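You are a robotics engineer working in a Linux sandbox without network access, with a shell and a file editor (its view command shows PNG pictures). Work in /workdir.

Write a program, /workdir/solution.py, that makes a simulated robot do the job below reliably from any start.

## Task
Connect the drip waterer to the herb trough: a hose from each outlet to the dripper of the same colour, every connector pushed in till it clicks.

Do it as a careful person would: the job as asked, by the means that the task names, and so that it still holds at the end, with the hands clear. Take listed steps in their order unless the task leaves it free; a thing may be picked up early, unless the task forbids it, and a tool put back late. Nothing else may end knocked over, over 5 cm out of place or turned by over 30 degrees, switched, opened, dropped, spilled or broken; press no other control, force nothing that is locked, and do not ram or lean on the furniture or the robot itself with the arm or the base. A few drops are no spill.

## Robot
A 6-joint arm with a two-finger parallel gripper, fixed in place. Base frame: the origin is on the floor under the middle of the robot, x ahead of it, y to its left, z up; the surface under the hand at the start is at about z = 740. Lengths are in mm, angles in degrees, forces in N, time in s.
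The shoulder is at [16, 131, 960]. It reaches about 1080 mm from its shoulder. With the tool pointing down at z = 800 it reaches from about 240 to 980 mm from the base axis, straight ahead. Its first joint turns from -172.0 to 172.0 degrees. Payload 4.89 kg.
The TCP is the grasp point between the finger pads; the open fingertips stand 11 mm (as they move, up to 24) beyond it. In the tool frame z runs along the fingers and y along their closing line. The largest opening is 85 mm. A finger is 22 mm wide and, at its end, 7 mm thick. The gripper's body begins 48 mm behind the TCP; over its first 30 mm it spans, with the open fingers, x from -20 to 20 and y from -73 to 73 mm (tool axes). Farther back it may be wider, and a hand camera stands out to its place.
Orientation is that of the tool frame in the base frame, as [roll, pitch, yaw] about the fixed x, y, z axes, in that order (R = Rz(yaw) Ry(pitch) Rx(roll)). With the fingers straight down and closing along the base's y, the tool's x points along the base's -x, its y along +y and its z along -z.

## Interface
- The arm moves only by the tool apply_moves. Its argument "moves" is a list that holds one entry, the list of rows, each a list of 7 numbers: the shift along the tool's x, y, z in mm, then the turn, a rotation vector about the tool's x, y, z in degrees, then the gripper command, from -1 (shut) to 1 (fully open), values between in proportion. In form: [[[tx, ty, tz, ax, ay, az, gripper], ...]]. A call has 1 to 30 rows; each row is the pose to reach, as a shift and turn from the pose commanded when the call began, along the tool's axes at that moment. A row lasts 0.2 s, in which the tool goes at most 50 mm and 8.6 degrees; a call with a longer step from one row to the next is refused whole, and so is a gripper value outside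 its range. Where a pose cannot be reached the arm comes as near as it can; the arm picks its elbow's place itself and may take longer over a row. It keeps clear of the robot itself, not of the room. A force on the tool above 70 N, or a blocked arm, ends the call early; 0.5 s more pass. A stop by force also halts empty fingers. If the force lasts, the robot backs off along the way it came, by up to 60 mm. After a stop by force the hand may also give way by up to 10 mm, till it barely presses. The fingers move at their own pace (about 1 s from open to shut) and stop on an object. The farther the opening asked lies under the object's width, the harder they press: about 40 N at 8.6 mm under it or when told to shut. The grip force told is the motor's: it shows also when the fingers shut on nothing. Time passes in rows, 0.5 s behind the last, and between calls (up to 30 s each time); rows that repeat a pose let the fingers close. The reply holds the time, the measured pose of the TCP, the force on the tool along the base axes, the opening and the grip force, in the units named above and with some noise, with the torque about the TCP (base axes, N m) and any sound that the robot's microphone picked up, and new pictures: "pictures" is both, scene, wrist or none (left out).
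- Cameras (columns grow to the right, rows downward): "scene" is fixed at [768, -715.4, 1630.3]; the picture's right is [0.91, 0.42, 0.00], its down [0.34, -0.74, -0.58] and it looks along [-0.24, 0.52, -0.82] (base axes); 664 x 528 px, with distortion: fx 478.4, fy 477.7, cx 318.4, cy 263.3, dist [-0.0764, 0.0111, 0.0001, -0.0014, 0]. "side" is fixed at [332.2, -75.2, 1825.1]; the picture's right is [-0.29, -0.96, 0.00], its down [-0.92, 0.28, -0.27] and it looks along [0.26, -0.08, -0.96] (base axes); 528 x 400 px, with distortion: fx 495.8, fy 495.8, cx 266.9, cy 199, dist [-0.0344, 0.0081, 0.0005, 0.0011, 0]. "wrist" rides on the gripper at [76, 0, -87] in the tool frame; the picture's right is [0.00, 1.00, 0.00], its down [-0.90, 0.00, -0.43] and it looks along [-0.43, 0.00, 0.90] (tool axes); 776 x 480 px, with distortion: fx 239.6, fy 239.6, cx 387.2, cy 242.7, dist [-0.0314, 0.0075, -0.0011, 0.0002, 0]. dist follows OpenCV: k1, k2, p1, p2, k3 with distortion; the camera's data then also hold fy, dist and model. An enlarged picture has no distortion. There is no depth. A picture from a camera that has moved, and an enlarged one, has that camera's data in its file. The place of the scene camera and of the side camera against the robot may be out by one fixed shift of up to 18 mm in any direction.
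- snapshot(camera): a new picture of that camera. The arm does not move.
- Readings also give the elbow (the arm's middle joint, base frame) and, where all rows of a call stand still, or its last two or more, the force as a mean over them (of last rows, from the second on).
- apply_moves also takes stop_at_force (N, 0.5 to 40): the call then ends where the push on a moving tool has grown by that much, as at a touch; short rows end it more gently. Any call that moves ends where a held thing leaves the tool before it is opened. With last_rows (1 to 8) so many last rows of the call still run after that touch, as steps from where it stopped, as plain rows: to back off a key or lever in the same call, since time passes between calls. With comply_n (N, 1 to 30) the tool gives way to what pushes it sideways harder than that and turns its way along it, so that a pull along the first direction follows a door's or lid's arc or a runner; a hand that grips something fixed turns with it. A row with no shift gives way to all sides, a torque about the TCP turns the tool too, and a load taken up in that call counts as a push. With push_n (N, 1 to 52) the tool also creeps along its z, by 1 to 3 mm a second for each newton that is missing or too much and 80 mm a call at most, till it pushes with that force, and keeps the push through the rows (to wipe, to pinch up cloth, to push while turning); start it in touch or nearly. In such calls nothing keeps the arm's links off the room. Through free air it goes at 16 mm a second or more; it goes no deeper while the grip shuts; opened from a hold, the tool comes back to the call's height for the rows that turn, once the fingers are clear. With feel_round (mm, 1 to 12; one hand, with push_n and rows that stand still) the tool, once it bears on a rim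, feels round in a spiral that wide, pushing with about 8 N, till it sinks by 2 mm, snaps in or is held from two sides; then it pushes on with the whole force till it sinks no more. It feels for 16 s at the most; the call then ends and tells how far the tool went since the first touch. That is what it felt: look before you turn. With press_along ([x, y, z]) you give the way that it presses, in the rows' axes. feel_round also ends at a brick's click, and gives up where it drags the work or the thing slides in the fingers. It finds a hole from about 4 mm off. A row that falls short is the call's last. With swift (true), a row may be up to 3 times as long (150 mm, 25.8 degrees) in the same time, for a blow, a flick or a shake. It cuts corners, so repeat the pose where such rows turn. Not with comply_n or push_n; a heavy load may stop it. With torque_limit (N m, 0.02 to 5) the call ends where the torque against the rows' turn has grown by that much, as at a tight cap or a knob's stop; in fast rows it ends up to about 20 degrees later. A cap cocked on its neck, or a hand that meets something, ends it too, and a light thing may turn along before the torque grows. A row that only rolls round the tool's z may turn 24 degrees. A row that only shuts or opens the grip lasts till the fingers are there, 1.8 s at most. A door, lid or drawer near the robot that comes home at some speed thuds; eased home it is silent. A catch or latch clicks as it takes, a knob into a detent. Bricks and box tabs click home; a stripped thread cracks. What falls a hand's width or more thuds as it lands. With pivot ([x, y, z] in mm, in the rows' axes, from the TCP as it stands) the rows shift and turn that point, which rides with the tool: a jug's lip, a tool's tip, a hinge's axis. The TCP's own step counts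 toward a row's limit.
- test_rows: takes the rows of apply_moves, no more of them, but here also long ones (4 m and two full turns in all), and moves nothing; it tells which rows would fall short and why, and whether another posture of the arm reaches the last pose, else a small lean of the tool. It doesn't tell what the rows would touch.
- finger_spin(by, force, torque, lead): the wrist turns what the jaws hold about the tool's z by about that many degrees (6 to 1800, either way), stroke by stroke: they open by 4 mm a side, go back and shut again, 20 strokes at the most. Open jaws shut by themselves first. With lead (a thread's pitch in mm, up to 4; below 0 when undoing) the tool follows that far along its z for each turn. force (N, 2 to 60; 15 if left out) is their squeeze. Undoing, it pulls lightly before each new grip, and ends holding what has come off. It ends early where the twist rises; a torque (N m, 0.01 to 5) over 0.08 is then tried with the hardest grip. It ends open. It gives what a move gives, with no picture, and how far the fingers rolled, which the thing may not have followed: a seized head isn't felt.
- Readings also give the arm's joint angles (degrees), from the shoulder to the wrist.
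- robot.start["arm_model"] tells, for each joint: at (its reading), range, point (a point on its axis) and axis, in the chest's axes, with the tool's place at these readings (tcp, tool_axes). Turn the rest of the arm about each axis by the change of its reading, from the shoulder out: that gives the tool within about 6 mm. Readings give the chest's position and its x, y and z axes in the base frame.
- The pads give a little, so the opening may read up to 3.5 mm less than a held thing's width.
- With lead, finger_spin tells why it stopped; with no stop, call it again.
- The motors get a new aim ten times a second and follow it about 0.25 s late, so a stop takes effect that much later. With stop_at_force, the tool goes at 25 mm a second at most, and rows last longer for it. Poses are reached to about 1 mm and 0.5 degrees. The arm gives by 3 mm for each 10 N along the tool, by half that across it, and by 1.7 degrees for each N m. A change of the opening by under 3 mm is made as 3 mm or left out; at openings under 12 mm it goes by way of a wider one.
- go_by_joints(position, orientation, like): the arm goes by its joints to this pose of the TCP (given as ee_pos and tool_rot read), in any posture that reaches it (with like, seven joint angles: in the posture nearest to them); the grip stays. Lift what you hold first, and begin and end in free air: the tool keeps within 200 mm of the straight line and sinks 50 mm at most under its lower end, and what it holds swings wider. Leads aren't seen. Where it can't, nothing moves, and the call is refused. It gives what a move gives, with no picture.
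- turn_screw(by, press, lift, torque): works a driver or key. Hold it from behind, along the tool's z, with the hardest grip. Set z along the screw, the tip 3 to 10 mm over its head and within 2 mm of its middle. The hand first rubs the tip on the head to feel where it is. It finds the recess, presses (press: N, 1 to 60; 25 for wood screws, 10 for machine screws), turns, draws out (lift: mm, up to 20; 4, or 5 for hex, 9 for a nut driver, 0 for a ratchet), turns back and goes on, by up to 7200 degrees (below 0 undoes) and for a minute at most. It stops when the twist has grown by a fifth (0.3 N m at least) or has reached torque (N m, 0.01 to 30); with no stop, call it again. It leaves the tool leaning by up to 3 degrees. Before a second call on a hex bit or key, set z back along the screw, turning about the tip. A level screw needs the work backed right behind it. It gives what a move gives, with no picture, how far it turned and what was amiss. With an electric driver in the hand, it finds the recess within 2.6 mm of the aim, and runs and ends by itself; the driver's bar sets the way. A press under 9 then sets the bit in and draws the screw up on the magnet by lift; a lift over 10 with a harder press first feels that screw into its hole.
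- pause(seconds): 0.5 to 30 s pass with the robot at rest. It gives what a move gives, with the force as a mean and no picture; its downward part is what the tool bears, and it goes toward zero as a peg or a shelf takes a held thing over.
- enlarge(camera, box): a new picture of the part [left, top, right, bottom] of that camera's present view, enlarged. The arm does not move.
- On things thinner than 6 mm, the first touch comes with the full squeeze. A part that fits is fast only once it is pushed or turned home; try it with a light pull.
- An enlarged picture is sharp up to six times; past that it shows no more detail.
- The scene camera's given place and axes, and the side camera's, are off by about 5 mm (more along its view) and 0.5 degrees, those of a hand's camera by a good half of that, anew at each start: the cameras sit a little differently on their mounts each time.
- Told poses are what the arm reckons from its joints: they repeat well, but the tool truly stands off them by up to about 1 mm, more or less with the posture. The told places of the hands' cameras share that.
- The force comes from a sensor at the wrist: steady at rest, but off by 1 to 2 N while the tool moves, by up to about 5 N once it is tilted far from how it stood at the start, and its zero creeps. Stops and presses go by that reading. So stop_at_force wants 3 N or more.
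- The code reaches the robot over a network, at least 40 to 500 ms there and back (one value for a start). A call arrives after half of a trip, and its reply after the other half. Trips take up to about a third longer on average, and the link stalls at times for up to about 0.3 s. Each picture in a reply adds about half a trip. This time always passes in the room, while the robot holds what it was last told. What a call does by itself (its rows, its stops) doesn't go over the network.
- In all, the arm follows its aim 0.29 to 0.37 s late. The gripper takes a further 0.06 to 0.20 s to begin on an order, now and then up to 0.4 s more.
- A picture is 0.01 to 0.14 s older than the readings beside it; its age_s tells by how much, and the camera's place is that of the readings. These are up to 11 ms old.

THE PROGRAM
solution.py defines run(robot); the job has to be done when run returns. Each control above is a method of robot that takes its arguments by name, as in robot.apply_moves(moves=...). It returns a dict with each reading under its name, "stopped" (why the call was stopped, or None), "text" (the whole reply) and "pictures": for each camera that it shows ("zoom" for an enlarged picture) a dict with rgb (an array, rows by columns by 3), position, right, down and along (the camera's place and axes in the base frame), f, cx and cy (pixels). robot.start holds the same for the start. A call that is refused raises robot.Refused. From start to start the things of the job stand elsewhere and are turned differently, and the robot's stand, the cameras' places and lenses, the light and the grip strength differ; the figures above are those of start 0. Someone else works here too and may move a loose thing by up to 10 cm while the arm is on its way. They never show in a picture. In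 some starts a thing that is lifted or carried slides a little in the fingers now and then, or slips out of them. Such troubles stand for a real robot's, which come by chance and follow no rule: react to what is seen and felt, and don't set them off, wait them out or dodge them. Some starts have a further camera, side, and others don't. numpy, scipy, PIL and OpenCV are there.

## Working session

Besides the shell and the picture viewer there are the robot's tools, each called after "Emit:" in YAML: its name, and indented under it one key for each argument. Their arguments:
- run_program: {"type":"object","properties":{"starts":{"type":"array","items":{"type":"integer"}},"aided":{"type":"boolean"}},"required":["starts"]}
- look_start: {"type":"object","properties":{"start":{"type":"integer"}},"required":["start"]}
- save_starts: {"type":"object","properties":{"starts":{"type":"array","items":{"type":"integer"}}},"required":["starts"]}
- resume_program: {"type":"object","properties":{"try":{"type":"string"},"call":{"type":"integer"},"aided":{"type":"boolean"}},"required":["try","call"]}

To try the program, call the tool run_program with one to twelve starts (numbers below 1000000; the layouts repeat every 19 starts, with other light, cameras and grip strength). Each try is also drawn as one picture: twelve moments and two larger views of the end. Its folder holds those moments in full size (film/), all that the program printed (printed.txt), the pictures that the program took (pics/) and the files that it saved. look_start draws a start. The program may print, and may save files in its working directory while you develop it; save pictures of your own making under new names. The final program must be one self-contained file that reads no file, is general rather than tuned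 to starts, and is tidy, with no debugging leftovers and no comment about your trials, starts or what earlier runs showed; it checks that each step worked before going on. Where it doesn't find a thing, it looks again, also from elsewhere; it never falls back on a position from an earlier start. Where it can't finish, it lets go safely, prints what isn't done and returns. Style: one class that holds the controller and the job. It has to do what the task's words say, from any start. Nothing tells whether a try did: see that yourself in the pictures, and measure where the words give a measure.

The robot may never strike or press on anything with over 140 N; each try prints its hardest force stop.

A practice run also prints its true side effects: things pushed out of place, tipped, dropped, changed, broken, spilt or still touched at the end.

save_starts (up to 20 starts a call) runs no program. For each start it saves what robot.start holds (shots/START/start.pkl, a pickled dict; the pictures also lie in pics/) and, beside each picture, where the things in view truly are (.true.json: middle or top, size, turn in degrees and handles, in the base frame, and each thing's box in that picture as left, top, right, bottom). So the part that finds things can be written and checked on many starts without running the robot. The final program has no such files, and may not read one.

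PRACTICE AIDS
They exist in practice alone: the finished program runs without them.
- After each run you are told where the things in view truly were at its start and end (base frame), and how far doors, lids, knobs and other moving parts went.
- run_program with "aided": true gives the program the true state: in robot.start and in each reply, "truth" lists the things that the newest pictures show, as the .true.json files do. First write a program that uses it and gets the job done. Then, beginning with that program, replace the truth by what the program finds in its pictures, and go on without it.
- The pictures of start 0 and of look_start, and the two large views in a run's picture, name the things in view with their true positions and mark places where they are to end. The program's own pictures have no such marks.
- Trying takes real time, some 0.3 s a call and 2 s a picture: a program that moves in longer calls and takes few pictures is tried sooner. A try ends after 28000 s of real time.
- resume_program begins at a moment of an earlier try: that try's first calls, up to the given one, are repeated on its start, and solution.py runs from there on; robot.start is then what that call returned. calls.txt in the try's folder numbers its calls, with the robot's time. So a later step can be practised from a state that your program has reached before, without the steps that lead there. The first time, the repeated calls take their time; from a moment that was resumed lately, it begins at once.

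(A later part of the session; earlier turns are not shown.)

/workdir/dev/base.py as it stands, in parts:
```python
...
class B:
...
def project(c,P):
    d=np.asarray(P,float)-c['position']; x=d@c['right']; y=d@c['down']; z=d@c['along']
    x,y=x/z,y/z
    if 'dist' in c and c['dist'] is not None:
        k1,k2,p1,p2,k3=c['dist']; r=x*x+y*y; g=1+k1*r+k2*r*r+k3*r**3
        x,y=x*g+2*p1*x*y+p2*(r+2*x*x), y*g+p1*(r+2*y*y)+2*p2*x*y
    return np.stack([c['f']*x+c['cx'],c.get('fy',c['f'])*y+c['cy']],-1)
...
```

View /tmp/m.png

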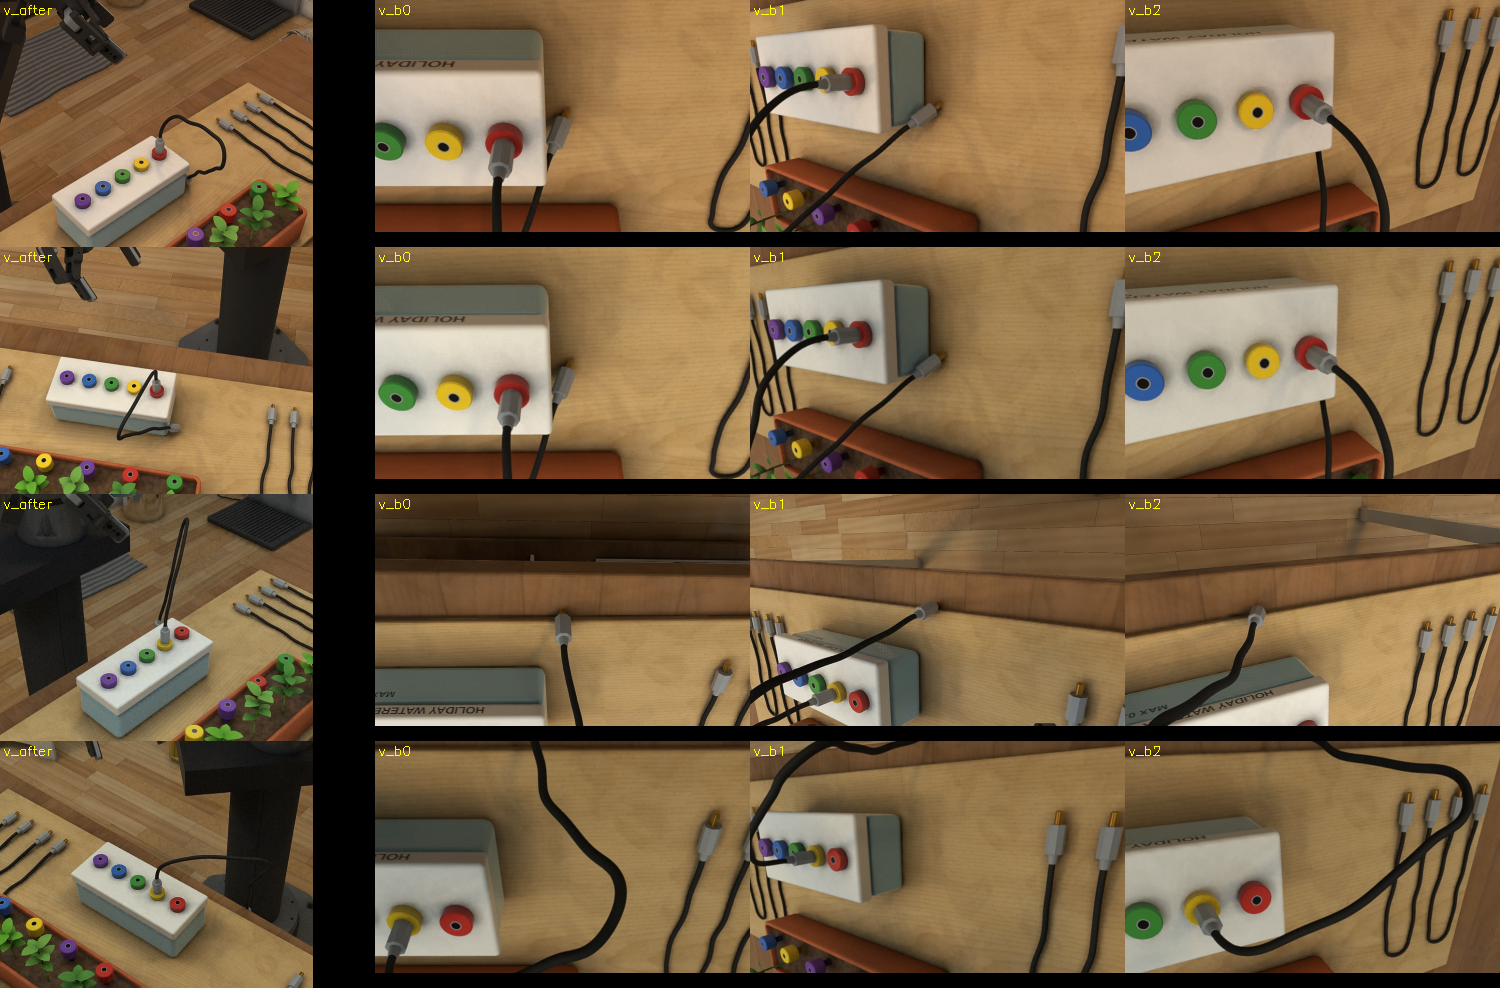

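```bash
cd /workdir; cat > dev/vis.py <<'EOF'
from scipy import ndimage as ndi
from scipy.optimize import least_squares, linear_sum_assignment, minimize
import itertools
def axes_of(c): return np.column_stack([c['right'],c['down'],c['along']])
def corrected(c,fix):
    A=axes_of(c); B=A@Rot.from_rotvec(fix[3:],degrees=True).as_matrix()
    return dict(c,position=c['position']+A@fix[:3],right=B[:,0],down=B[:,1],along=B[:,2])
def sample(im,q):
    q=np.clip(q,-9,9999).astype(np.float32); flat=q.reshape(-1,2); n=len(flat); flat=np.pad(flat,((0,-n%1024),(0,0))).reshape(-1,1024,2)
    out=cv2.remap(im,flat,None,cv2.INTER_LINEAR)
    return out.reshape(-1,*im.shape[2:])[:n].reshape(q.shape[:-1]+im.shape[2:])
def top_view(c,mid,half,mm):
    g=np.arange(-half,half+mm/2,mm); P=np.stack([*np.meshgrid(mid[0]+g,mid[1]+g,indexing='ij'),np.full((len(g),)*2,mid[2])],-1)
    d=P-c['position']; ok=d@c['along']>0.45*np.linalg.norm(d,axis=-1)
    return sample(c['rgb'].astype(np.float32),np.where(ok[...,None],project(c,P),-9)),P
def ring(im,a,b,mm):
    n=int(b/mm)+1; r=np.hypot(*np.mgrid[-n:n+1,-n:n+1])*mm; k=((r>=a)&(r<=b)).astype(np.float32); return cv2.filter2D(im,-1,k/k.sum())
def socket_map(im,mm):
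    chroma=np.ptp(im,axis=-1); face=ring(im,5.5,9.5,mm); spread=np.sqrt(np.maximum(ring(im**2,5.5,9.5,mm)-face**2,0).sum(-1))
    rim=np.ptp(face,axis=-1)
    return (rim-ring(chroma,0,3.2,mm)-1.5*spread)/(rim+15),face
def find_sockets(c,mid,half):
    im,P=top_view(c,mid,half,1.0); sc,face=socket_map(im,1.0)
    pk=tuple(np.argwhere((sc==ndi.maximum_filter(sc,15))&(sc>.15)).T)
    return P[pk],face[pk],sc[pk]
def hole_pixel(c,near,half=10):
    mm=.25; im,P=top_view(c,near,half+10,mm); sc,face=socket_map(im,mm); n=int(10/mm); sc=sc[n:-n,n:-n]
    i,j=np.add(np.unravel_index(sc.argmax(),sc.shape),n)
    if sc.max()<.15: return None
    pale=np.clip(1-np.ptp(im,axis=-1)/np.ptp(face[i,j]),0.25,0.7)-.25; mid=P[i,j]
    for _ in range(3):
        w=pale*(np.linalg.norm(P-mid,axis=-1)<5.5); mid=(P*w[...,None]).sum((0,1))/w.sum()
    return project(c,mid)
EOF
cat > dev/t4.py <<'EOF'
exec(open('dev/base.py').read()); exec(open('dev/vis.py').read())
np.set_printoptions(precision=2)
L=pickle.load(open('dev/layouts.pkl','rb')); FIX={}
for s in (1,3,10,14):
    W,u,v=L[s]
    pics=[pickle.load(open(f'runs/006_start{s}/s{k}.pkl','rb'))['pictures']['zoom'] for k in range(4)]
    P,col,sc=find_sockets(pics[0],W+80*u+85*Z,260); print(s,len(P),sc)
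    obs=[(k,i,q) for k,c in enumerate(pics) for i,p in enumerate(P) if (q:=hole_pixel(c,p)) is not None]
    def res(x):
        cs=[corrected(c,x[:6]) for c in pics]; X=x[6:].reshape(-1,3)
        return np.r_[np.concatenate([(project(cs[k],X[i])-q)*330/cs[k]['f'] for k,i,q in obs])/.3,x[:3]/3,x[3:6]/.3]
    r=least_squares(res,np.r_[np.zeros(6),P.ravel()],loss='soft_l1'); X=r.x[6:].reshape(-1,3)
    print(' obs',len(obs),'rms mm',(r.fun[:-6]*.3).std().round(3),'fix',r.x[:6],'sd',np.sqrt(np.diag(np.linalg.inv(r.jac.T@r.jac)))[:6]); FIX[s]=r.x[:6]
    B_=np.c_[(X-W)@u,(X-W)@v,X[:,2]]; print(B_[np.lexsort((B_[:,1],B_[:,0]>80))].T)
pickle.dump(FIX,open('dev/fix.pkl','wb'))
EOF
time python3 dev/t4.py
```

```text
1 10 [0.66 0.75 0.68 0.51 0.81 0.64 0.82 0.66 0.8  0.71]
 obs 39 rms mm 0.124 fix [ 1.66  1.36  0.15  0.03  0.36 -0.05] sd [0.81 0.85 2.93 0.09 0.17 0.19]
[[  -0.91   -1.1    -1.28   -1.52   -1.71  162.8   162.6   162.43  162.12  161.85]
 [ -81.82  -41.01   -0.37   40.25   80.95 -141.91  -70.88    0.3    71.5   142.77]
 [ 835.63  835.9   835.73  835.58  835.54  837.95  837.76  837.48  837.42  837.37]]
3 10 [0.72 0.79 0.71 0.67 0.82 0.69 0.83 0.7  0.81 0.74]
 obs 39 rms mm 0.08 fix [ 0.73 -2.73 -0.26  0.12  0.08  0.13] sd [0.72 0.83 2.99 0.09 0.15 0.19]
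[[   1.14    1.17    1.19    1.16    1.16  161.69  161.76  161.78  161.79  161.78]
 [ -80.31  -40.34   -0.45   39.42   79.33 -140.2   -70.37   -0.53   69.32  139.18]
 [ 835.29  835.43  835.43  835.4   835.46  837.58  837.59  837.69  837.73  837.89]]
10 10 [0.72 0.84 0.75 0.81 0.74 0.75 0.82 0.73 0.85 0.66]
 obs 40 rms mm 0.145 fix [ 0.99 -0.42 -0.49  0.04  0.11  0.18] sd [0.79 0.86 2.99 0.09 0.16 0.2 ]
[[   0.86    0.82    0.8     0.7     0.64  159.48  159.38  159.29  159.16  159.07]
 [ -78.95  -39.53   -0.13   39.2    78.55 -137.93  -69.01   -0.08   68.86  137.8 ]
 [ 834.83  834.89  834.98  835.04  835.09  836.65  836.68  836.75  836.79  836.84]]
14 10 [0.72 0.82 0.71 0.71 0.78 0.7  0.81 0.68 0.83 0.66]
 obs 40 rms mm 0.109 fix [-1.54 -0.93 -0.17  0.14 -0.1   0.17] sd [0.75 0.84 2.93 0.09 0.16 0.2 ]
[[   1.66    1.53    1.39    1.22    1.07  160.25  160.11  159.91  159.74  159.53]
 [ -80.33  -40.98   -1.62   37.72   77.09 -138.77  -70.     -1.12   67.84  136.8 ]
 [ 835.88  835.87  835.78  835.67  835.62  838.18  837.9   837.81  837.64  837.59]]
real	0m8.304s
user	0m8.120s
sys	0m0.204s
```

```bash
cd /workdir; ls; ls dev runs; cat dev/base.py
```

```text
dev
pics
runs
shots
solution.py
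start0
dev:
base.py
e1.py
e2.py
e3.py
e4.py
e5.py
fix.pkl
lay.py
layouts.pkl
mont.py
t1.py
t2.py
t3.py
t4.py
vis.py

runs:
002_start6
003_start6
004_start6
005_start6
006_start1
006_start10
006_start14
006_start3
import numpy as np, cv2, pickle, time
from scipy.spatial.transform import Rotation as Rot
np.set_printoptions(precision=1,suppress=True,linewidth=200)
Z=np.array([0,0,1.0])
def unit(v): v=np.asarray(v,float); return v/np.linalg.norm(v,axis=-1,keepdims=True)
def frame(z,x):
    z=unit(z); x=unit(x-np.dot(x,z)*z); return np.column_stack([x,np.cross(z,x),z])
def rot(axis,deg): return Rot.from_rotvec(unit(axis)*np.radians(deg)).as_matrix()
S0=np.array([60,0,960.]); L1,L2,D4,D5,D6=425,392,134,100,242.3
def fk(q):
    q=np.radians(q); e=np.array([np.cos(q[0]),np.sin(q[0]),0]); n=np.cross(Z,e)
    d=lambda a:np.sin(a)*e+np.cos(a)*Z
    ph=q[1]+q[2]-q[3]+np.pi/2; f=d(ph); z=np.cos(q[4])*n+np.sin(q[4])*d(ph+np.pi/2)
    x=-np.cos(q[5])*f-np.sin(q[5])*np.cross(z,f)
    return S0+L1*d(q[1])+L2*d(q[1]+q[2])+D4*n+D5*f+D6*z, np.column_stack([x,np.cross(z,x),z])
def ik(p,R):
    z=R[:,2]; w=p-D6*z-S0; r=np.hypot(w[0],w[1])
    if r<D4: return None
    q1=np.arctan2(w[1],w[0])-np.arcsin(D4/r); e=np.array([np.cos(q1),np.sin(q1),0]); n=np.cross(Z,e)
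    q5=np.arccos(z@n); ph=np.arctan2(z@e,z[2])%(2*np.pi)-np.pi/2; f=np.sin(ph)*e+np.cos(ph)*Z
    q6=np.arctan2(-R[:,0]@np.cross(z,f),-R[:,0]@f)
    a,b=(w-D5*f)@e,(w-D5*f)[2]; c=(a*a+b*b-L1*L1-L2*L2)/(2*L1*L2)
    if abs(c)>1: return None
    q3=np.arccos(c); q2=np.arctan2(a,b)-np.arctan2(L2*np.sin(q3),L1+L2*c)
    return np.degrees([q1,q2,q3,q2+q3-ph+np.pi/2,q5,q6])
def gcmd(w): return float(np.clip(w/42.5-1,-1,1))
class B:
    def __init__(s,robot):
        s.r=robot; s.grip=1.0; s.take(robot.start); s.cp,s.cR=s.p,s.R; s.log=open('log.txt','w'); s.sc=robot.start['pictures'].get('scene')
    def say(s,*a): print(*a,file=s.log,flush=True)
    def take(s,rep):
        s.rep=rep; s.p=np.array(rep['ee_pos'],float); s.R=Rot.from_euler('xyz',rep['tool_rot'],degrees=True).as_matrix(); return rep
    def send(s,poses,say=True,**kw):
        for i in range(0,len(poses),30):
            part=poses[i:i+30]
            rows=[list(map(float,np.r_[s.cR.T@(p-s.cp),Rot.from_matrix(s.cR.T@R).as_rotvec(degrees=True),s.grip])) for p,R in part]
            rep=s.take(s.r.apply_moves(moves=[rows],**kw))
            s.cp,s.cR=part[-1]
            err=s.p-s.cp; er=Rot.from_matrix(s.R@s.cR.T).as_rotvec(degrees=True)
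            if rep['stopped'] or 'push_n' in kw: s.cp,s.cR=s.p,s.R
            extra=[l for l in rep['text'].split('\n') if l.split(':')[0] not in ('time','ee_pos','tool_rot','ft_force','torque','width','finger_force','joint angles','elbow','chest position','chest axes',"joints allow a turn about the tool's z of")]
            if say: s.say('t',rep['time'],'p',s.p,'err',err,er,'F',rep['ft_force'],'w',rep['width'],rep['finger_force'],'q',np.round(rep['joint angles']),extra)
            if rep['stopped']: break
        return rep
    def go(s,p,R=None,grip=None,step=40,turn=8,hold=0,**kw):
        R=s.cR if R is None else R; p=np.array(p,float)
        if grip is not None: s.grip=grip
        qa,qb=ik(s.cp,s.cR),ik(p,R)
        ang=Rot.from_matrix(s.cR.T@R).magnitude()*57.3
        n=max(1,int(np.ceil(max(np.linalg.norm(p-s.cp)/step,ang/turn))))
        while True:
            if ang>30 and qa is not None and qb is not None:
                Rs=[fk(qa+(qb-qa)*k/n)[1] for k in range(n+1)]
            else:
                w=Rot.from_matrix(s.cR.T@R).as_rotvec(); Rs=[s.cR@Rot.from_rotvec(w*k/n).as_matrix() for k in range(n+1)]
            if max(Rot.from_matrix(a.T@b).magnitude() for a,b in zip(Rs,Rs[1:]))*57.3<=turn+.01: break
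            n+=1
        poses=[(s.cp+(p-s.cp)*k/n,Rs[k]) for k in range(1,n+1)]
        return s.send(poses+[poses[-1]]*hold,**kw)
    def save(s,name,rep):
        d={k:v for k,v in rep.items()}
        d['_p']=s.p; d['_R']=s.R; d['_w']=s.rep['width']
        pickle.dump(d,open(name+'.pkl','wb'))
        for k,c in rep['pictures'].items(): cv2.imwrite(f'v_{name}.png',c['rgb'][:,:,::-1])
    def snap(s,name,cam='wrist'):
        rep=s.r.snapshot(camera=cam); s.save(name,rep); s.truth(name,rep); return rep
    def zoom(s,name,box,cam='wrist'):
        rep=s.r.enlarge(camera=cam,box=[int(b) for b in box]); s.save(name,rep); s.truth(name,rep); return rep
    def scene(s,name,P,half=70,cam='scene'):
        c=s.r.start['pictures'][cam]; q=project(c,P); h,w=c['rgb'].shape[:2]
        q=np.clip(q,[half,half*.8],[w-half,h-half*.8]); return s.zoom(name,[q[0]-half,q[1]-half*.8,q[0]+half,q[1]+half*.8],cam)
    def truth(s,name,rep):
        for t in rep.get('truth',[]):
            if t['name']=='hose connector' and (t['centre'][2]>757.5 or t['tilt']!=90): s.say('   ',name,'conn',t['centre'],'yaw',t['yaw'],'tilt',t['tilt'])
            if t['name']=='drip hose' and t['top_z']>760: s.say('   ',name,'hose',t['corners'],t['top_z'])
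def project(c,P):
    d=np.asarray(P,float)-c['position']; x=d@c['right']; y=d@c['down']; z=d@c['along']
    x,y=x/z,y/z
    if 'dist' in c and c['dist'] is not None:
        k1,k2,p1,p2,k3=c['dist']; r=x*x+y*y; g=1+k1*r+k2*r*r+k3*r**3
        x,y=x*g+2*p1*x*y+p2*(r+2*x*x), y*g+p1*(r+2*y*y)+2*p2*x*y
    return np.stack([c['f']*x+c['cx'],c.get('fy',c['f'])*y+c['cy']],-1)
def pick_flat(b,C,a,th=45):
    """C: middle of the grey body; a: towards the tip. Returns the tip and axis in the tool frame."""
    t=np.radians(th); zt=np.cos(t)*a-np.sin(t)*Z; R=frame(zt,Z)
    E=C.copy(); E[2]=751.5+11*np.cos(t); P=E-24*zt
    b.go(np.r_[P[:2],max(b.cp[2],900)],R,grip=gcmd(36)); b.go(P+20*Z,R); b.go(P,R,step=10,hold=1)
    b.go(P,R,grip=-1,hold=3)
    return b.R.T@(C+24*a-b.p), b.R.T@a
def upright(tip,ax,heading,at):
    """Tool pose that has the held tip at `at`, pointing down, with the tool heading that way."""
    F=frame(ax,np.array([0,0,1.])); G=frame(-Z,heading); R=G@F.T
    return at-R@tip,R
LOOK=unit([-.23,0,.97]); CAM=np.array([76,0,-87.])
def reach(q): return q is not None and 10<q[2]<150 and -60<q[3]<205 and 15<q[4]<165 and abs(q[5])<170
def view_pose(target,direction,dist,side):
    """camera looks along direction; the camera stands out towards `side` of the tool if it can."""
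    best=None
    for a in (0,20,-20,40,-40,60,-60,90,-90,120,-120,150,-150):
        R=frame(direction,rot(Z,a)@side)@frame(LOOK,np.array([1,0,0.])).T
        p=target-unit(direction)*dist-R@CAM
        if reach(ik(p,R)): return p,R
def box_of(c,pts,pad=4):
    q=project(c,pts); h,w=c['rgb'].shape[:2]; lo=np.maximum(q.min(0)-pad,0); hi=np.minimum(q.max(0)+pad,[w,h]); return [lo[0],lo[1],hi[0],hi[1]]
def wrist_cam(b):
    c=dict(b.r.start['pictures']['wrist']); R0=Rot.from_euler('xyz',b.r.start['tool_rot'],degrees=True).as_matrix(); M=b.R@R0.T
    c['position']=b.p+M@(c['position']-np.array(b.r.start['ee_pos']))
    for k in ('right','down','along'): c[k]=M@c[k]
    return c
def look(b,name,target,direction,dist,side,half):
    vp=view_pose(target,direction,dist,side)
    if vp is None: b.say('no view',name); return
    b.go(*vp,hold=1,step=48,turn=8.4,say=False)
    pts=target+np.array([[i,j,k] for i in(-1,1) for j in(-1,1) for k in(-1,1)])@np.asarray(half)
    return b.zoom(name,box_of(wrist_cam(b),pts))
```

```bash
cd /workdir; cat dev/vis.py; cat dev/t4.py; cat dev/t3.py; cat dev/e5.py; cat dev/lay.py; cat dev/mont.py
```

```text
from scipy import ndimage as ndi
from scipy.optimize import least_squares, linear_sum_assignment, minimize
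import itertools
def axes_of(c): return np.column_stack([c['right'],c['down'],c['along']])
def corrected(c,fix):
    A=axes_of(c); B=A@Rot.from_rotvec(fix[3:],degrees=True).as_matrix()
    return dict(c,position=c['position']+A@fix[:3],right=B[:,0],down=B[:,1],along=B[:,2])
def sample(im,q):
    q=np.clip(q,-9,9999).astype(np.float32); flat=q.reshape(-1,2); n=len(flat); flat=np.pad(flat,((0,-n%1024),(0,0))).reshape(-1,1024,2)
    out=cv2.remap(im,flat,None,cv2.INTER_LINEAR)
    return out.reshape(-1,*im.shape[2:])[:n].reshape(q.shape[:-1]+im.shape[2:])
def top_view(c,mid,half,mm):
    g=np.arange(-half,half+mm/2,mm); P=np.stack([*np.meshgrid(mid[0]+g,mid[1]+g,indexing='ij'),np.full((len(g),)*2,mid[2])],-1)
    d=P-c['position']; ok=d@c['along']>0.45*np.linalg.norm(d,axis=-1)
    return sample(c['rgb'].astype(np.float32),np.where(ok[...,None],project(c,P),-9)),P
def ring(im,a,b,mm):
    n=int(b/mm)+1; r=np.hypot(*np.mgrid[-n:n+1,-n:n+1])*mm; k=((r>=a)&(r<=b)).astype(np.float32); return cv2.filter2D(im,-1,k/k.sum())
def socket_map(im,mm):
    chroma=np.ptp(im,axis=-1); face=ring(im,5.5,9.5,mm); spread=np.sqrt(np.maximum(ring(im**2,5.5,9.5,mm)-face**2,0).sum(-1))
    rim=np.ptp(face,axis=-1)
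    return (rim-ring(chroma,0,3.2,mm)-1.5*spread)/(rim+15),face
def find_sockets(c,mid,half):
    im,P=top_view(c,mid,half,1.0); sc,face=socket_map(im,1.0)
    pk=tuple(np.argwhere((sc==ndi.maximum_filter(sc,15))&(sc>.15)).T)
    return P[pk],face[pk],sc[pk]
def hole_pixel(c,near,half=10):
    mm=.25; im,P=top_view(c,near,half+10,mm); sc,face=socket_map(im,mm); n=int(10/mm); sc=sc[n:-n,n:-n]
    i,j=np.add(np.unravel_index(sc.argmax(),sc.shape),n)
    if sc.max()<.15: return None
    pale=np.clip(1-np.ptp(im,axis=-1)/np.ptp(face[i,j]),0.25,0.7)-.25; mid=P[i,j]
    for _ in range(3):
        w=pale*(np.linalg.norm(P-mid,axis=-1)<5.5); mid=(P*w[...,None]).sum((0,1))/w.sum()
    return project(c,mid)
exec(open('dev/base.py').read()); exec(open('dev/vis.py').read())
np.set_printoptions(precision=2)
L=pickle.load(open('dev/layouts.pkl','rb')); FIX={}
for s in (1,3,10,14):
    W,u,v=L[s]
    pics=[pickle.load(open(f'runs/006_start{s}/s{k}.pkl','rb'))['pictures']['zoom'] for k in range(4)]
    P,col,sc=find_sockets(pics[0],W+80*u+85*Z,260); print(s,len(P),sc)
    obs=[(k,i,q) for k,c in enumerate(pics) for i,p in enumerate(P) if (q:=hole_pixel(c,p)) is not None]
    def res(x):
        cs=[corrected(c,x[:6]) for c in pics]; X=x[6:].reshape(-1,3)
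        return np.r_[np.concatenate([(project(cs[k],X[i])-q)*330/cs[k]['f'] for k,i,q in obs])/.3,x[:3]/3,x[3:6]/.3]
    r=least_squares(res,np.r_[np.zeros(6),P.ravel()],loss='soft_l1'); X=r.x[6:].reshape(-1,3)
    print(' obs',len(obs),'rms mm',(r.fun[:-6]*.3).std().round(3),'fix',r.x[:6],'sd',np.sqrt(np.diag(np.linalg.inv(r.jac.T@r.jac)))[:6]); FIX[s]=r.x[:6]
    B_=np.c_[(X-W)@u,(X-W)@v,X[:,2]]; print(B_[np.lexsort((B_[:,1],B_[:,0]>80))].T)
pickle.dump(FIX,open('dev/fix.pkl','wb'))
exec(open('dev/base.py').read())
from scipy import ndimage as ndi
import itertools
L=pickle.load(open('dev/layouts.pkl','rb'))
def top_view(c,z,mid,half,mm):
    g=np.arange(-half,half+mm/2,mm); P=np.stack([*np.meshgrid(mid[0]+g,mid[1]+g,indexing='ij'),np.full((len(g),)*2,z)],-1)
    d=P-c['position']; dep=d@c['along']; ok=(dep>0.45*np.linalg.norm(d,axis=-1))
    q=project(c,P).astype(np.float32); q[~ok]=-10
    return cv2.remap(c['rgb'].astype(np.float32),q[...,0],q[...,1],cv2.INTER_LINEAR),P
def ring(im,a,b,mm):
    n=int(b/mm)+1; r=np.hypot(*np.mgrid[-n:n+1,-n:n+1])*mm; k=((r>=a)&(r<=b)).astype(np.float32); return cv2.filter2D(im,-1,k/k.sum())
for s in range(19):
    d=pickle.load(open(f'shots/{s}/start.pkl','rb')); res=[]
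    for k,c in d['pictures'].items():
        im,P=top_view(c,835,[100,0],900,2.5)
        sat=(im.max(-1)-im.min(-1))/(im.max(-1)+15)
        sc=ring(sat,0,11,2.5)-ring(sat,17,24,2.5)
        pk=np.argwhere((sc==ndi.maximum_filter(sc,9))&(sc>.1)); pk=pk[np.argsort(-sc[tuple(pk.T)])][:80]
        pts=P[tuple(pk.T)]; w=sc[tuple(pk.T)]; col=ring(im,0,9,2.5)[tuple(pk.T)]; col=col/col.sum(1,keepdims=True)
        best=(0,None)
        for i,j in itertools.combinations(range(len(pts)),2):
            if not 110<np.linalg.norm(pts[i]-pts[j])<220: continue
            want=np.linspace(pts[i],pts[j],5); D=np.linalg.norm(want[:,None]-pts[None],axis=-1); m=D.argmin(1); ok=D.min(1)<7
            if ok.sum()<4: continue
            cc=col[m[ok]]; spread=np.linalg.norm(cc-cc.mean(0),axis=1).mean()
            v=w[m[ok]].sum()*spread
            if v>best[0]: best=(v,want[2],ok.sum())
        res.append(f"{k} {best[0]:.2f} "+(f"{(best[1]-L[s][0])[:2]} {best[2]}" if best[1] is not None else ''))
    print(s,' | '.join(res))
def run(robot):
    b=B(robot); W,u,v=layout(robot)
    M=W+80*u+85*Z; half=[100*u,165*v,10*Z]
    look(b,'s0',M,-Z,330,-u,half)
    look(b,'s1',M,-Z-.6*v,330,rot(Z,-70)@-u,half)
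    look(b,'s2',M,-Z+.6*u,330,-u,half)
    look(b,'s3',M,-Z+.6*v,330,rot(Z,70)@-u,half)
    C=W+300*v-20*u+7*Z
    look(b,'f0',C,-Z+.3*v,300,-u,[70*u,130*v,10*Z])
    look(b,'f1',C,-Z-.4*v+.2*u,300,-u,[70*u,130*v,10*Z])
    k=int(abs(W[0]))%3
    C=W+(204,244,204)[k]*v-27*u+7*Z
    tip,ax=pick_flat(b,C,-u,40)
    b.go(b.cp+40*Z,step=20); b.zoom('h0',[387-65,215,387+65,310])
    S=W+(40,80,0)[k]*v+84*Z; h=rot(Z,(60,60,80)[k])@u
    b.go(*upright(tip,ax,h,S+45*Z-60*u+50*v),step=12,turn=5,hold=2)
    b.go(*upright(tip,ax,h,S+4*Z),step=10,hold=2); b.zoom('h1',[387-65,215,387+65,310])
    for off in (0*u,1.5*u,-1.5*u,1.5*v,-1.5*v):
        b.go(*upright(tip,ax,h,S+2*Z+off),step=10,say=False)
        b.go(*upright(tip,ax,h,S-6*Z+off),step=2,hold=2)
        if b.p[2]-b.cp[2]<4.2: break
    for i in range(6):
        b.go(b.cp-2.5*Z,hold=2)
        if 'snap' in b.rep['text'] or b.rep['ft_force'][2]>30: break
    b.go(b.p,b.R,hold=1); b.go(b.cp,grip=gcmd(30),hold=2); b.go(b.cp-b.cR[:,2]*90,step=15); b.go(b.cp+130*Z,grip=1)
    r=b.scene('after',S+50*Z,150)
    Bp=[t['centre'] for t in r['truth'] if t['name']=='hose connector' and 760<t['centre'][2]<835]
    Bp=np.array(Bp[0]) if Bp else S+120*v-60*Z
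    b.say('B in board axes',np.array([(Bp-W)@u,(Bp-W)@v,Bp[2]]))
    half=[90*u,90*v,30*Z]
    look(b,'b0',Bp,-Z+.7*u,340,-u,half)
    look(b,'b1',Bp,-Z-.8*v+.2*u,340,-u,half)
    look(b,'b2',Bp,-Z+.5*v+.4*u,340,-u,half)
    look(b,'b3',Bp,-Z+1.2*u-.6*v,230,-u,[30*u,30*v,30*Z])
LAY={(527.2, 299.8): ([551.7, -242.5, 750.0], [0.9996, 0.0278, -0.0]), (447.3, -433.4): ([418.4, -404.3, 750.0], [0.6897, -0.7241, 0.0]), (421.3, -451.1): ([324.1, -651.6, 750.0], [0.6613, -0.7501, 0.0]), (265.2, -373.0): ([471.4, -328.9, 750.0], [0.7286, -0.6849, 0.0]), (557.9, -57.5): ([687.1, 194.6, 750.0], [0.742, 0.6704, -0.0]), (528.7, -356.4): ([324.7, -601.0, 750.0], [0.6781, -0.735, 0.0]), (543.8, 298.5): ([539.2, -40.8, 750.0], [0.999, 0.0437, -0.0]), (585.0, -60.9): ([396.1, 55.6, 750.0], [1.0, 0.004, -0.0]), (557.0, -46.0): ([551.4, 344.1, 750.0], [0.6718, 0.7407, -0.0]), (401.7, -320.5): ([291.2, -553.7, 750.0], [0.6456, -0.7636, 0.0]), (527.4, 189.0): ([528.6, -164.7, 750.0], [0.9997, 0.0225, -0.0]), (346.2, -258.9): ([703.0, -139.3, 750.0], [0.9994, -0.0358, 0.0]), (557.9, 55.0): ([564.5, 96.2, 750.0], [0.9998, 0.0199, -0.0]), (481.0, -105.3): ([686.5, -237.0, 750.0], [0.997, 0.0768, -0.0]), (400.0, 219.6): ([577.9, 276.1, 750.0], [0.7018, 0.7124, -0.0]), (440.6, -213.0): ([603.9, -194.5, 750.0], [0.9983, -0.0583, 0.0]), (520.5, -194.4): ([500.3, -347.7, 750.0], [0.7495, -0.6621, 0.0]), (55.0, -467.3): ([218.8, -552.2, 750.0], [0.6656, -0.7463, 0.0]), (501.8, 298.1): ([549.3, 109.4, 750.0], [0.9988, 0.049, -0.0])}
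def layout(robot):
    k=min(LAY,key=lambda k:np.hypot(k[0]-robot.start['ee_pos'][0],k[1]-robot.start['ee_pos'][1])); W,u=map(np.array,LAY[k]); return W,u,np.cross(Z,u)
import sys,cv2,numpy as np,glob
def mont(files,out,cols=3,w=520,h=340):
    ims=[]
    for f in files:
        im=cv2.imread(f); s=min(w/im.shape[1],h/im.shape[0]); im=cv2.resize(im,None,fx=s,fy=s,interpolation=cv2.INTER_AREA)
        o=np.zeros((h,w,3),np.uint8); o[:im.shape[0],:im.shape[1]]=im[:h,:w]
        cv2.putText(o,f.split('/')[-1][:-4],(3,14),0,.45,(0,255,255),1); ims.append(o)
    while len(ims)%cols: ims.append(ims[0]*0)
    cv2.imwrite(out,np.vstack([np.hstack(ims[i:i+cols]) for i in range(0,len(ims),cols)]))
if __name__=='__main__':
    cols=int(sys.argv[1]); w=1500//cols
    mont(sys.argv[2:],'/tmp/m.png',cols,w,int(w*.66))
```

View /workdir/start0/pics/000_scene.png

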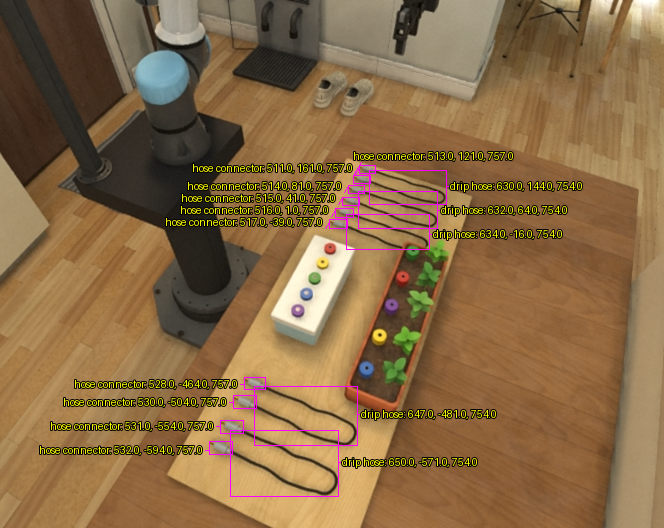

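```bash
cd /workdir; ls runs/006_start1; python dev/mont.py 3 runs/006_start1/v_{s0,s1,f0,f1,h0,h1,after,b0,b1,b2,b3}.png runs/006_start10/v_b1.png; cat runs/006_start1/log.txt | cut -c1-220
```

```text
after.pkl
b0.pkl
b1.pkl
b2.pkl
b3.pkl
calls.txt
f0.pkl
f1.pkl
film
film.png
h0.pkl
h1.pkl
log.txt
pics
printed.txt
s0.pkl
s1.pkl
s2.pkl
s3.pkl
solution.py
v_after.png
v_b0.png
v_b1.png
v_b2.png
v_b3.png
v_f0.png
v_f1.png
v_h0.png
v_h1.png
v_s0.png
v_s1.png
v_s2.png
v_s3.png
t 21.1 p [ 588.9 -230.3  946.6] err [-0.2 -0.5 -0.1] [-0.  -0.1 -0.2] F [1.7, -1.2, 1.2] w 35.7 0.1 q [-39.  43.   0.  60.  54.  84.   5.] []
t 22.8 p [ 589.1 -230.5  795.3] err [-0.  -0.7 -0.1] [ 0.1  0.1 -0.1] F [1.0, -1.7, 1.1] w 35.7 0.0 q [-39.  52.   0.  68.  70.  84.   5.] []
t 24.4 p [ 589.4 -230.7  775.7] err [ 0.3 -0.9  0.3] [-0.  -0.  -0.1] F [1.5, -1.1, 2.1] w 35.7 0.0 q [-39.  53.   0.  68.  72.  84.   5.] []
t 26.7 p [ 589.4 -230.7  775.7] err [ 0.3 -0.9  0.3] [-0.  -0.  -0.1] F [1.3, -1.1, 2.0] w 14.1 30.3 q [-39.  53.   0.  68.  72.  84.   5.] ['mean force: [1.36, -1.06, 1.99]']
t 28.0 p [ 589.1 -230.6  815.3] err [-0.  -0.8 -0.1] [-0.  -0.  -0.1] F [0.3, -1.6, 0.2] w 14.1 29.4 q [-39.  50.   0.  67.  68.  84.   5.] []
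    h0 hose [[714.0, -364.0, 754.0], [588.0, -229.0, 796.0], [559.0, -254.0, 757.0], [693.0, -382.0, 753.0]] 796.0
    h0 conn [574.0, -215.0, 797.0] yaw -136.0 tilt 93
t 34.6 p [ 453.3 -276.1  921.9] err [ 0.2 -0.1 -0.3] [-0.   0.2 -0.2] F [0.5, 1.4, -1.6] w 14.1 29.8 q [-72.   0.   0. 136. 140.  50. -84.] ['mean force: [0.53, 1.32, -1.46]']
t 37.7 p [ 457.9 -353.8  881.1] err [-0.3  0.1 -0.1] [-0.   0.2 -0.2] F [0.5, 1.2, -0.7] w 14.1 29.4 q [-74.  14.   0. 128. 144.  50. -87.] ['mean force: [0.44, 1.02, -0.81]']
    h1 hose [[477.0, -349.0, 879.0], [477.0, -349.0, 879.0], [583.0, -462.0, 929.0], [585.0, -461.0, 942.0]] 959.0
    h1 conn [476.0, -349.0, 860.0] yaw -78.0 tilt 4
    h1 conn [523.0, -347.0, 769.0] yaw -72.0 tilt 35
t 41.6 p [ 458.3 -353.9  873.5] err [0.1 0.  2.3] [ 0.  -0.5 -0.1] F [2.8, 1.8, 4.8] w 14.1 30.0 q [-75.  15.   0. 129. 145.  50. -88.] ['mean force: [2.75, 1.43, 4.65]']
t 43.0 p [ 458.3 -354.   871.7] err [ 0.1 -0.1  3. ] [ 0.1 -0.4 -0.1] F [0.7, 2.7, 7.7] w 14.1 29.7 q [-75.  15.   0. 129. 146.  50. -88.] ['mean force: [0.72, 2.66, 7.05]']
t 44.5 p [ 457.9 -354.4  871. ] err [-0.3 -0.5  4.8] [ 0.1 -0.7 -0.1] F [2.9, 2.7, 10.9] w 14.1 30.0 q [-75.  15.   0. 129. 146.  49. -88.] ['mean force: [2.66, 2.73, 10.72]']
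t 46.0 p [ 457.9 -354.4  869.9] err [-0.3 -0.5  6.2] [ 0.1 -0.8 -0.1] F [0.4, 2.9, 15.9] w 14.1 29.4 q [-75.  16.   0. 129. 146.  49. -88.] ['mean force: [0.29, 3.0, 15.75]']
t 47.6 p [ 458.2 -354.3  865.7] err [-0.  -0.4  4.5] [ 0.  -0.6 -0.1] F [0.6, 3.8, 11.4] w 14.1 29.4 q [-75.  16.   0. 129. 147.  50. -88.] ['mean force: [0.64, 3.47, 11.14]', 'heard: snap']
t 48.9 p [ 458.1 -354.3  865.7] err [-0.1  0.   0. ] [-0.1 -0.  -0.1] F [0.3, 1.2, -0.6] w 14.1 30.6 q [-75.  16.   0. 129. 147.  49. -88.] []
t 50.8 p [ 458.1 -354.3  865.7] err [-0.1  0.   0. ] [-0.1 -0.  -0.1] F [0.0, 1.2, -0.8] w 29.6 0.4 q [-75.  16.   0. 129. 147.  49. -88.] ['mean force: [0.17, 1.34, -0.76]']
t 52.9 p [ 401.  -368.2  934.4] err [-0.2 -0.3  0.4] [-0.1 -0.  -0.1] F [0.5, 0.9, -1.4] w 30.0 0.1 q [-83.   4.   0. 127. 126.  50. -98.] []
t 54.6 p [ 400.7 -368.  1064.3] err [-0.5 -0.1  0.3] [-0.2  0.  -0.1] F [0.6, 1.0, -1.2] w 85.1 0.1 q [-83.  -6.   0. 115. 104.  50. -98.] []
    after hose [[528.0, -360.0, 784.0], [476.0, -350.0, 864.0], [561.0, -475.0, 934.0], [561.0, -475.0, 934.0]] 957.0
    after conn [477.0, -350.0, 845.0] yaw -77.0 tilt 1
    after conn [526.0, -349.0, 768.0] yaw -73.0 tilt 37
B in board axes [ 34.2 116.1 768. ]
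    b0 hose [[528.0, -360.0, 784.0], [476.0, -350.0, 864.0], [561.0, -475.0, 934.0], [561.0, -475.0, 934.0]] 957.0
    b0 conn [477.0, -350.0, 845.0] yaw -77.0 tilt 1
    b0 conn [526.0, -349.0, 768.0] yaw -73.0 tilt 37
    b1 hose [[528.0, -360.0, 784.0], [476.0, -350.0, 864.0], [561.0, -475.0, 934.0], [561.0, -475.0, 934.0]] 957.0
    b1 conn [477.0, -350.0, 845.0] yaw -77.0 tilt 1
    b1 conn [526.0, -349.0, 768.0] yaw -73.0 tilt 37
    b2 hose [[528.0, -360.0, 784.0], [476.0, -350.0, 864.0], [561.0, -475.0, 934.0], [561.0, -475.0, 934.0]] 957.0
    b2 conn [477.0, -350.0, 845.0] yaw -77.0 tilt 1
    b2 conn [526.0, -349.0, 768.0] yaw -73.0 tilt 37
    b3 hose [[528.0, -360.0, 784.0], [476.0, -350.0, 864.0], [560.0, -476.0, 934.0], [560.0, -476.0, 934.0]] 957.0
    b3 conn [477.0, -350.0, 845.0] yaw -77.0 tilt 1
    b3 conn [527.0, -349.0, 768.0] yaw -73.0 tilt 37
```

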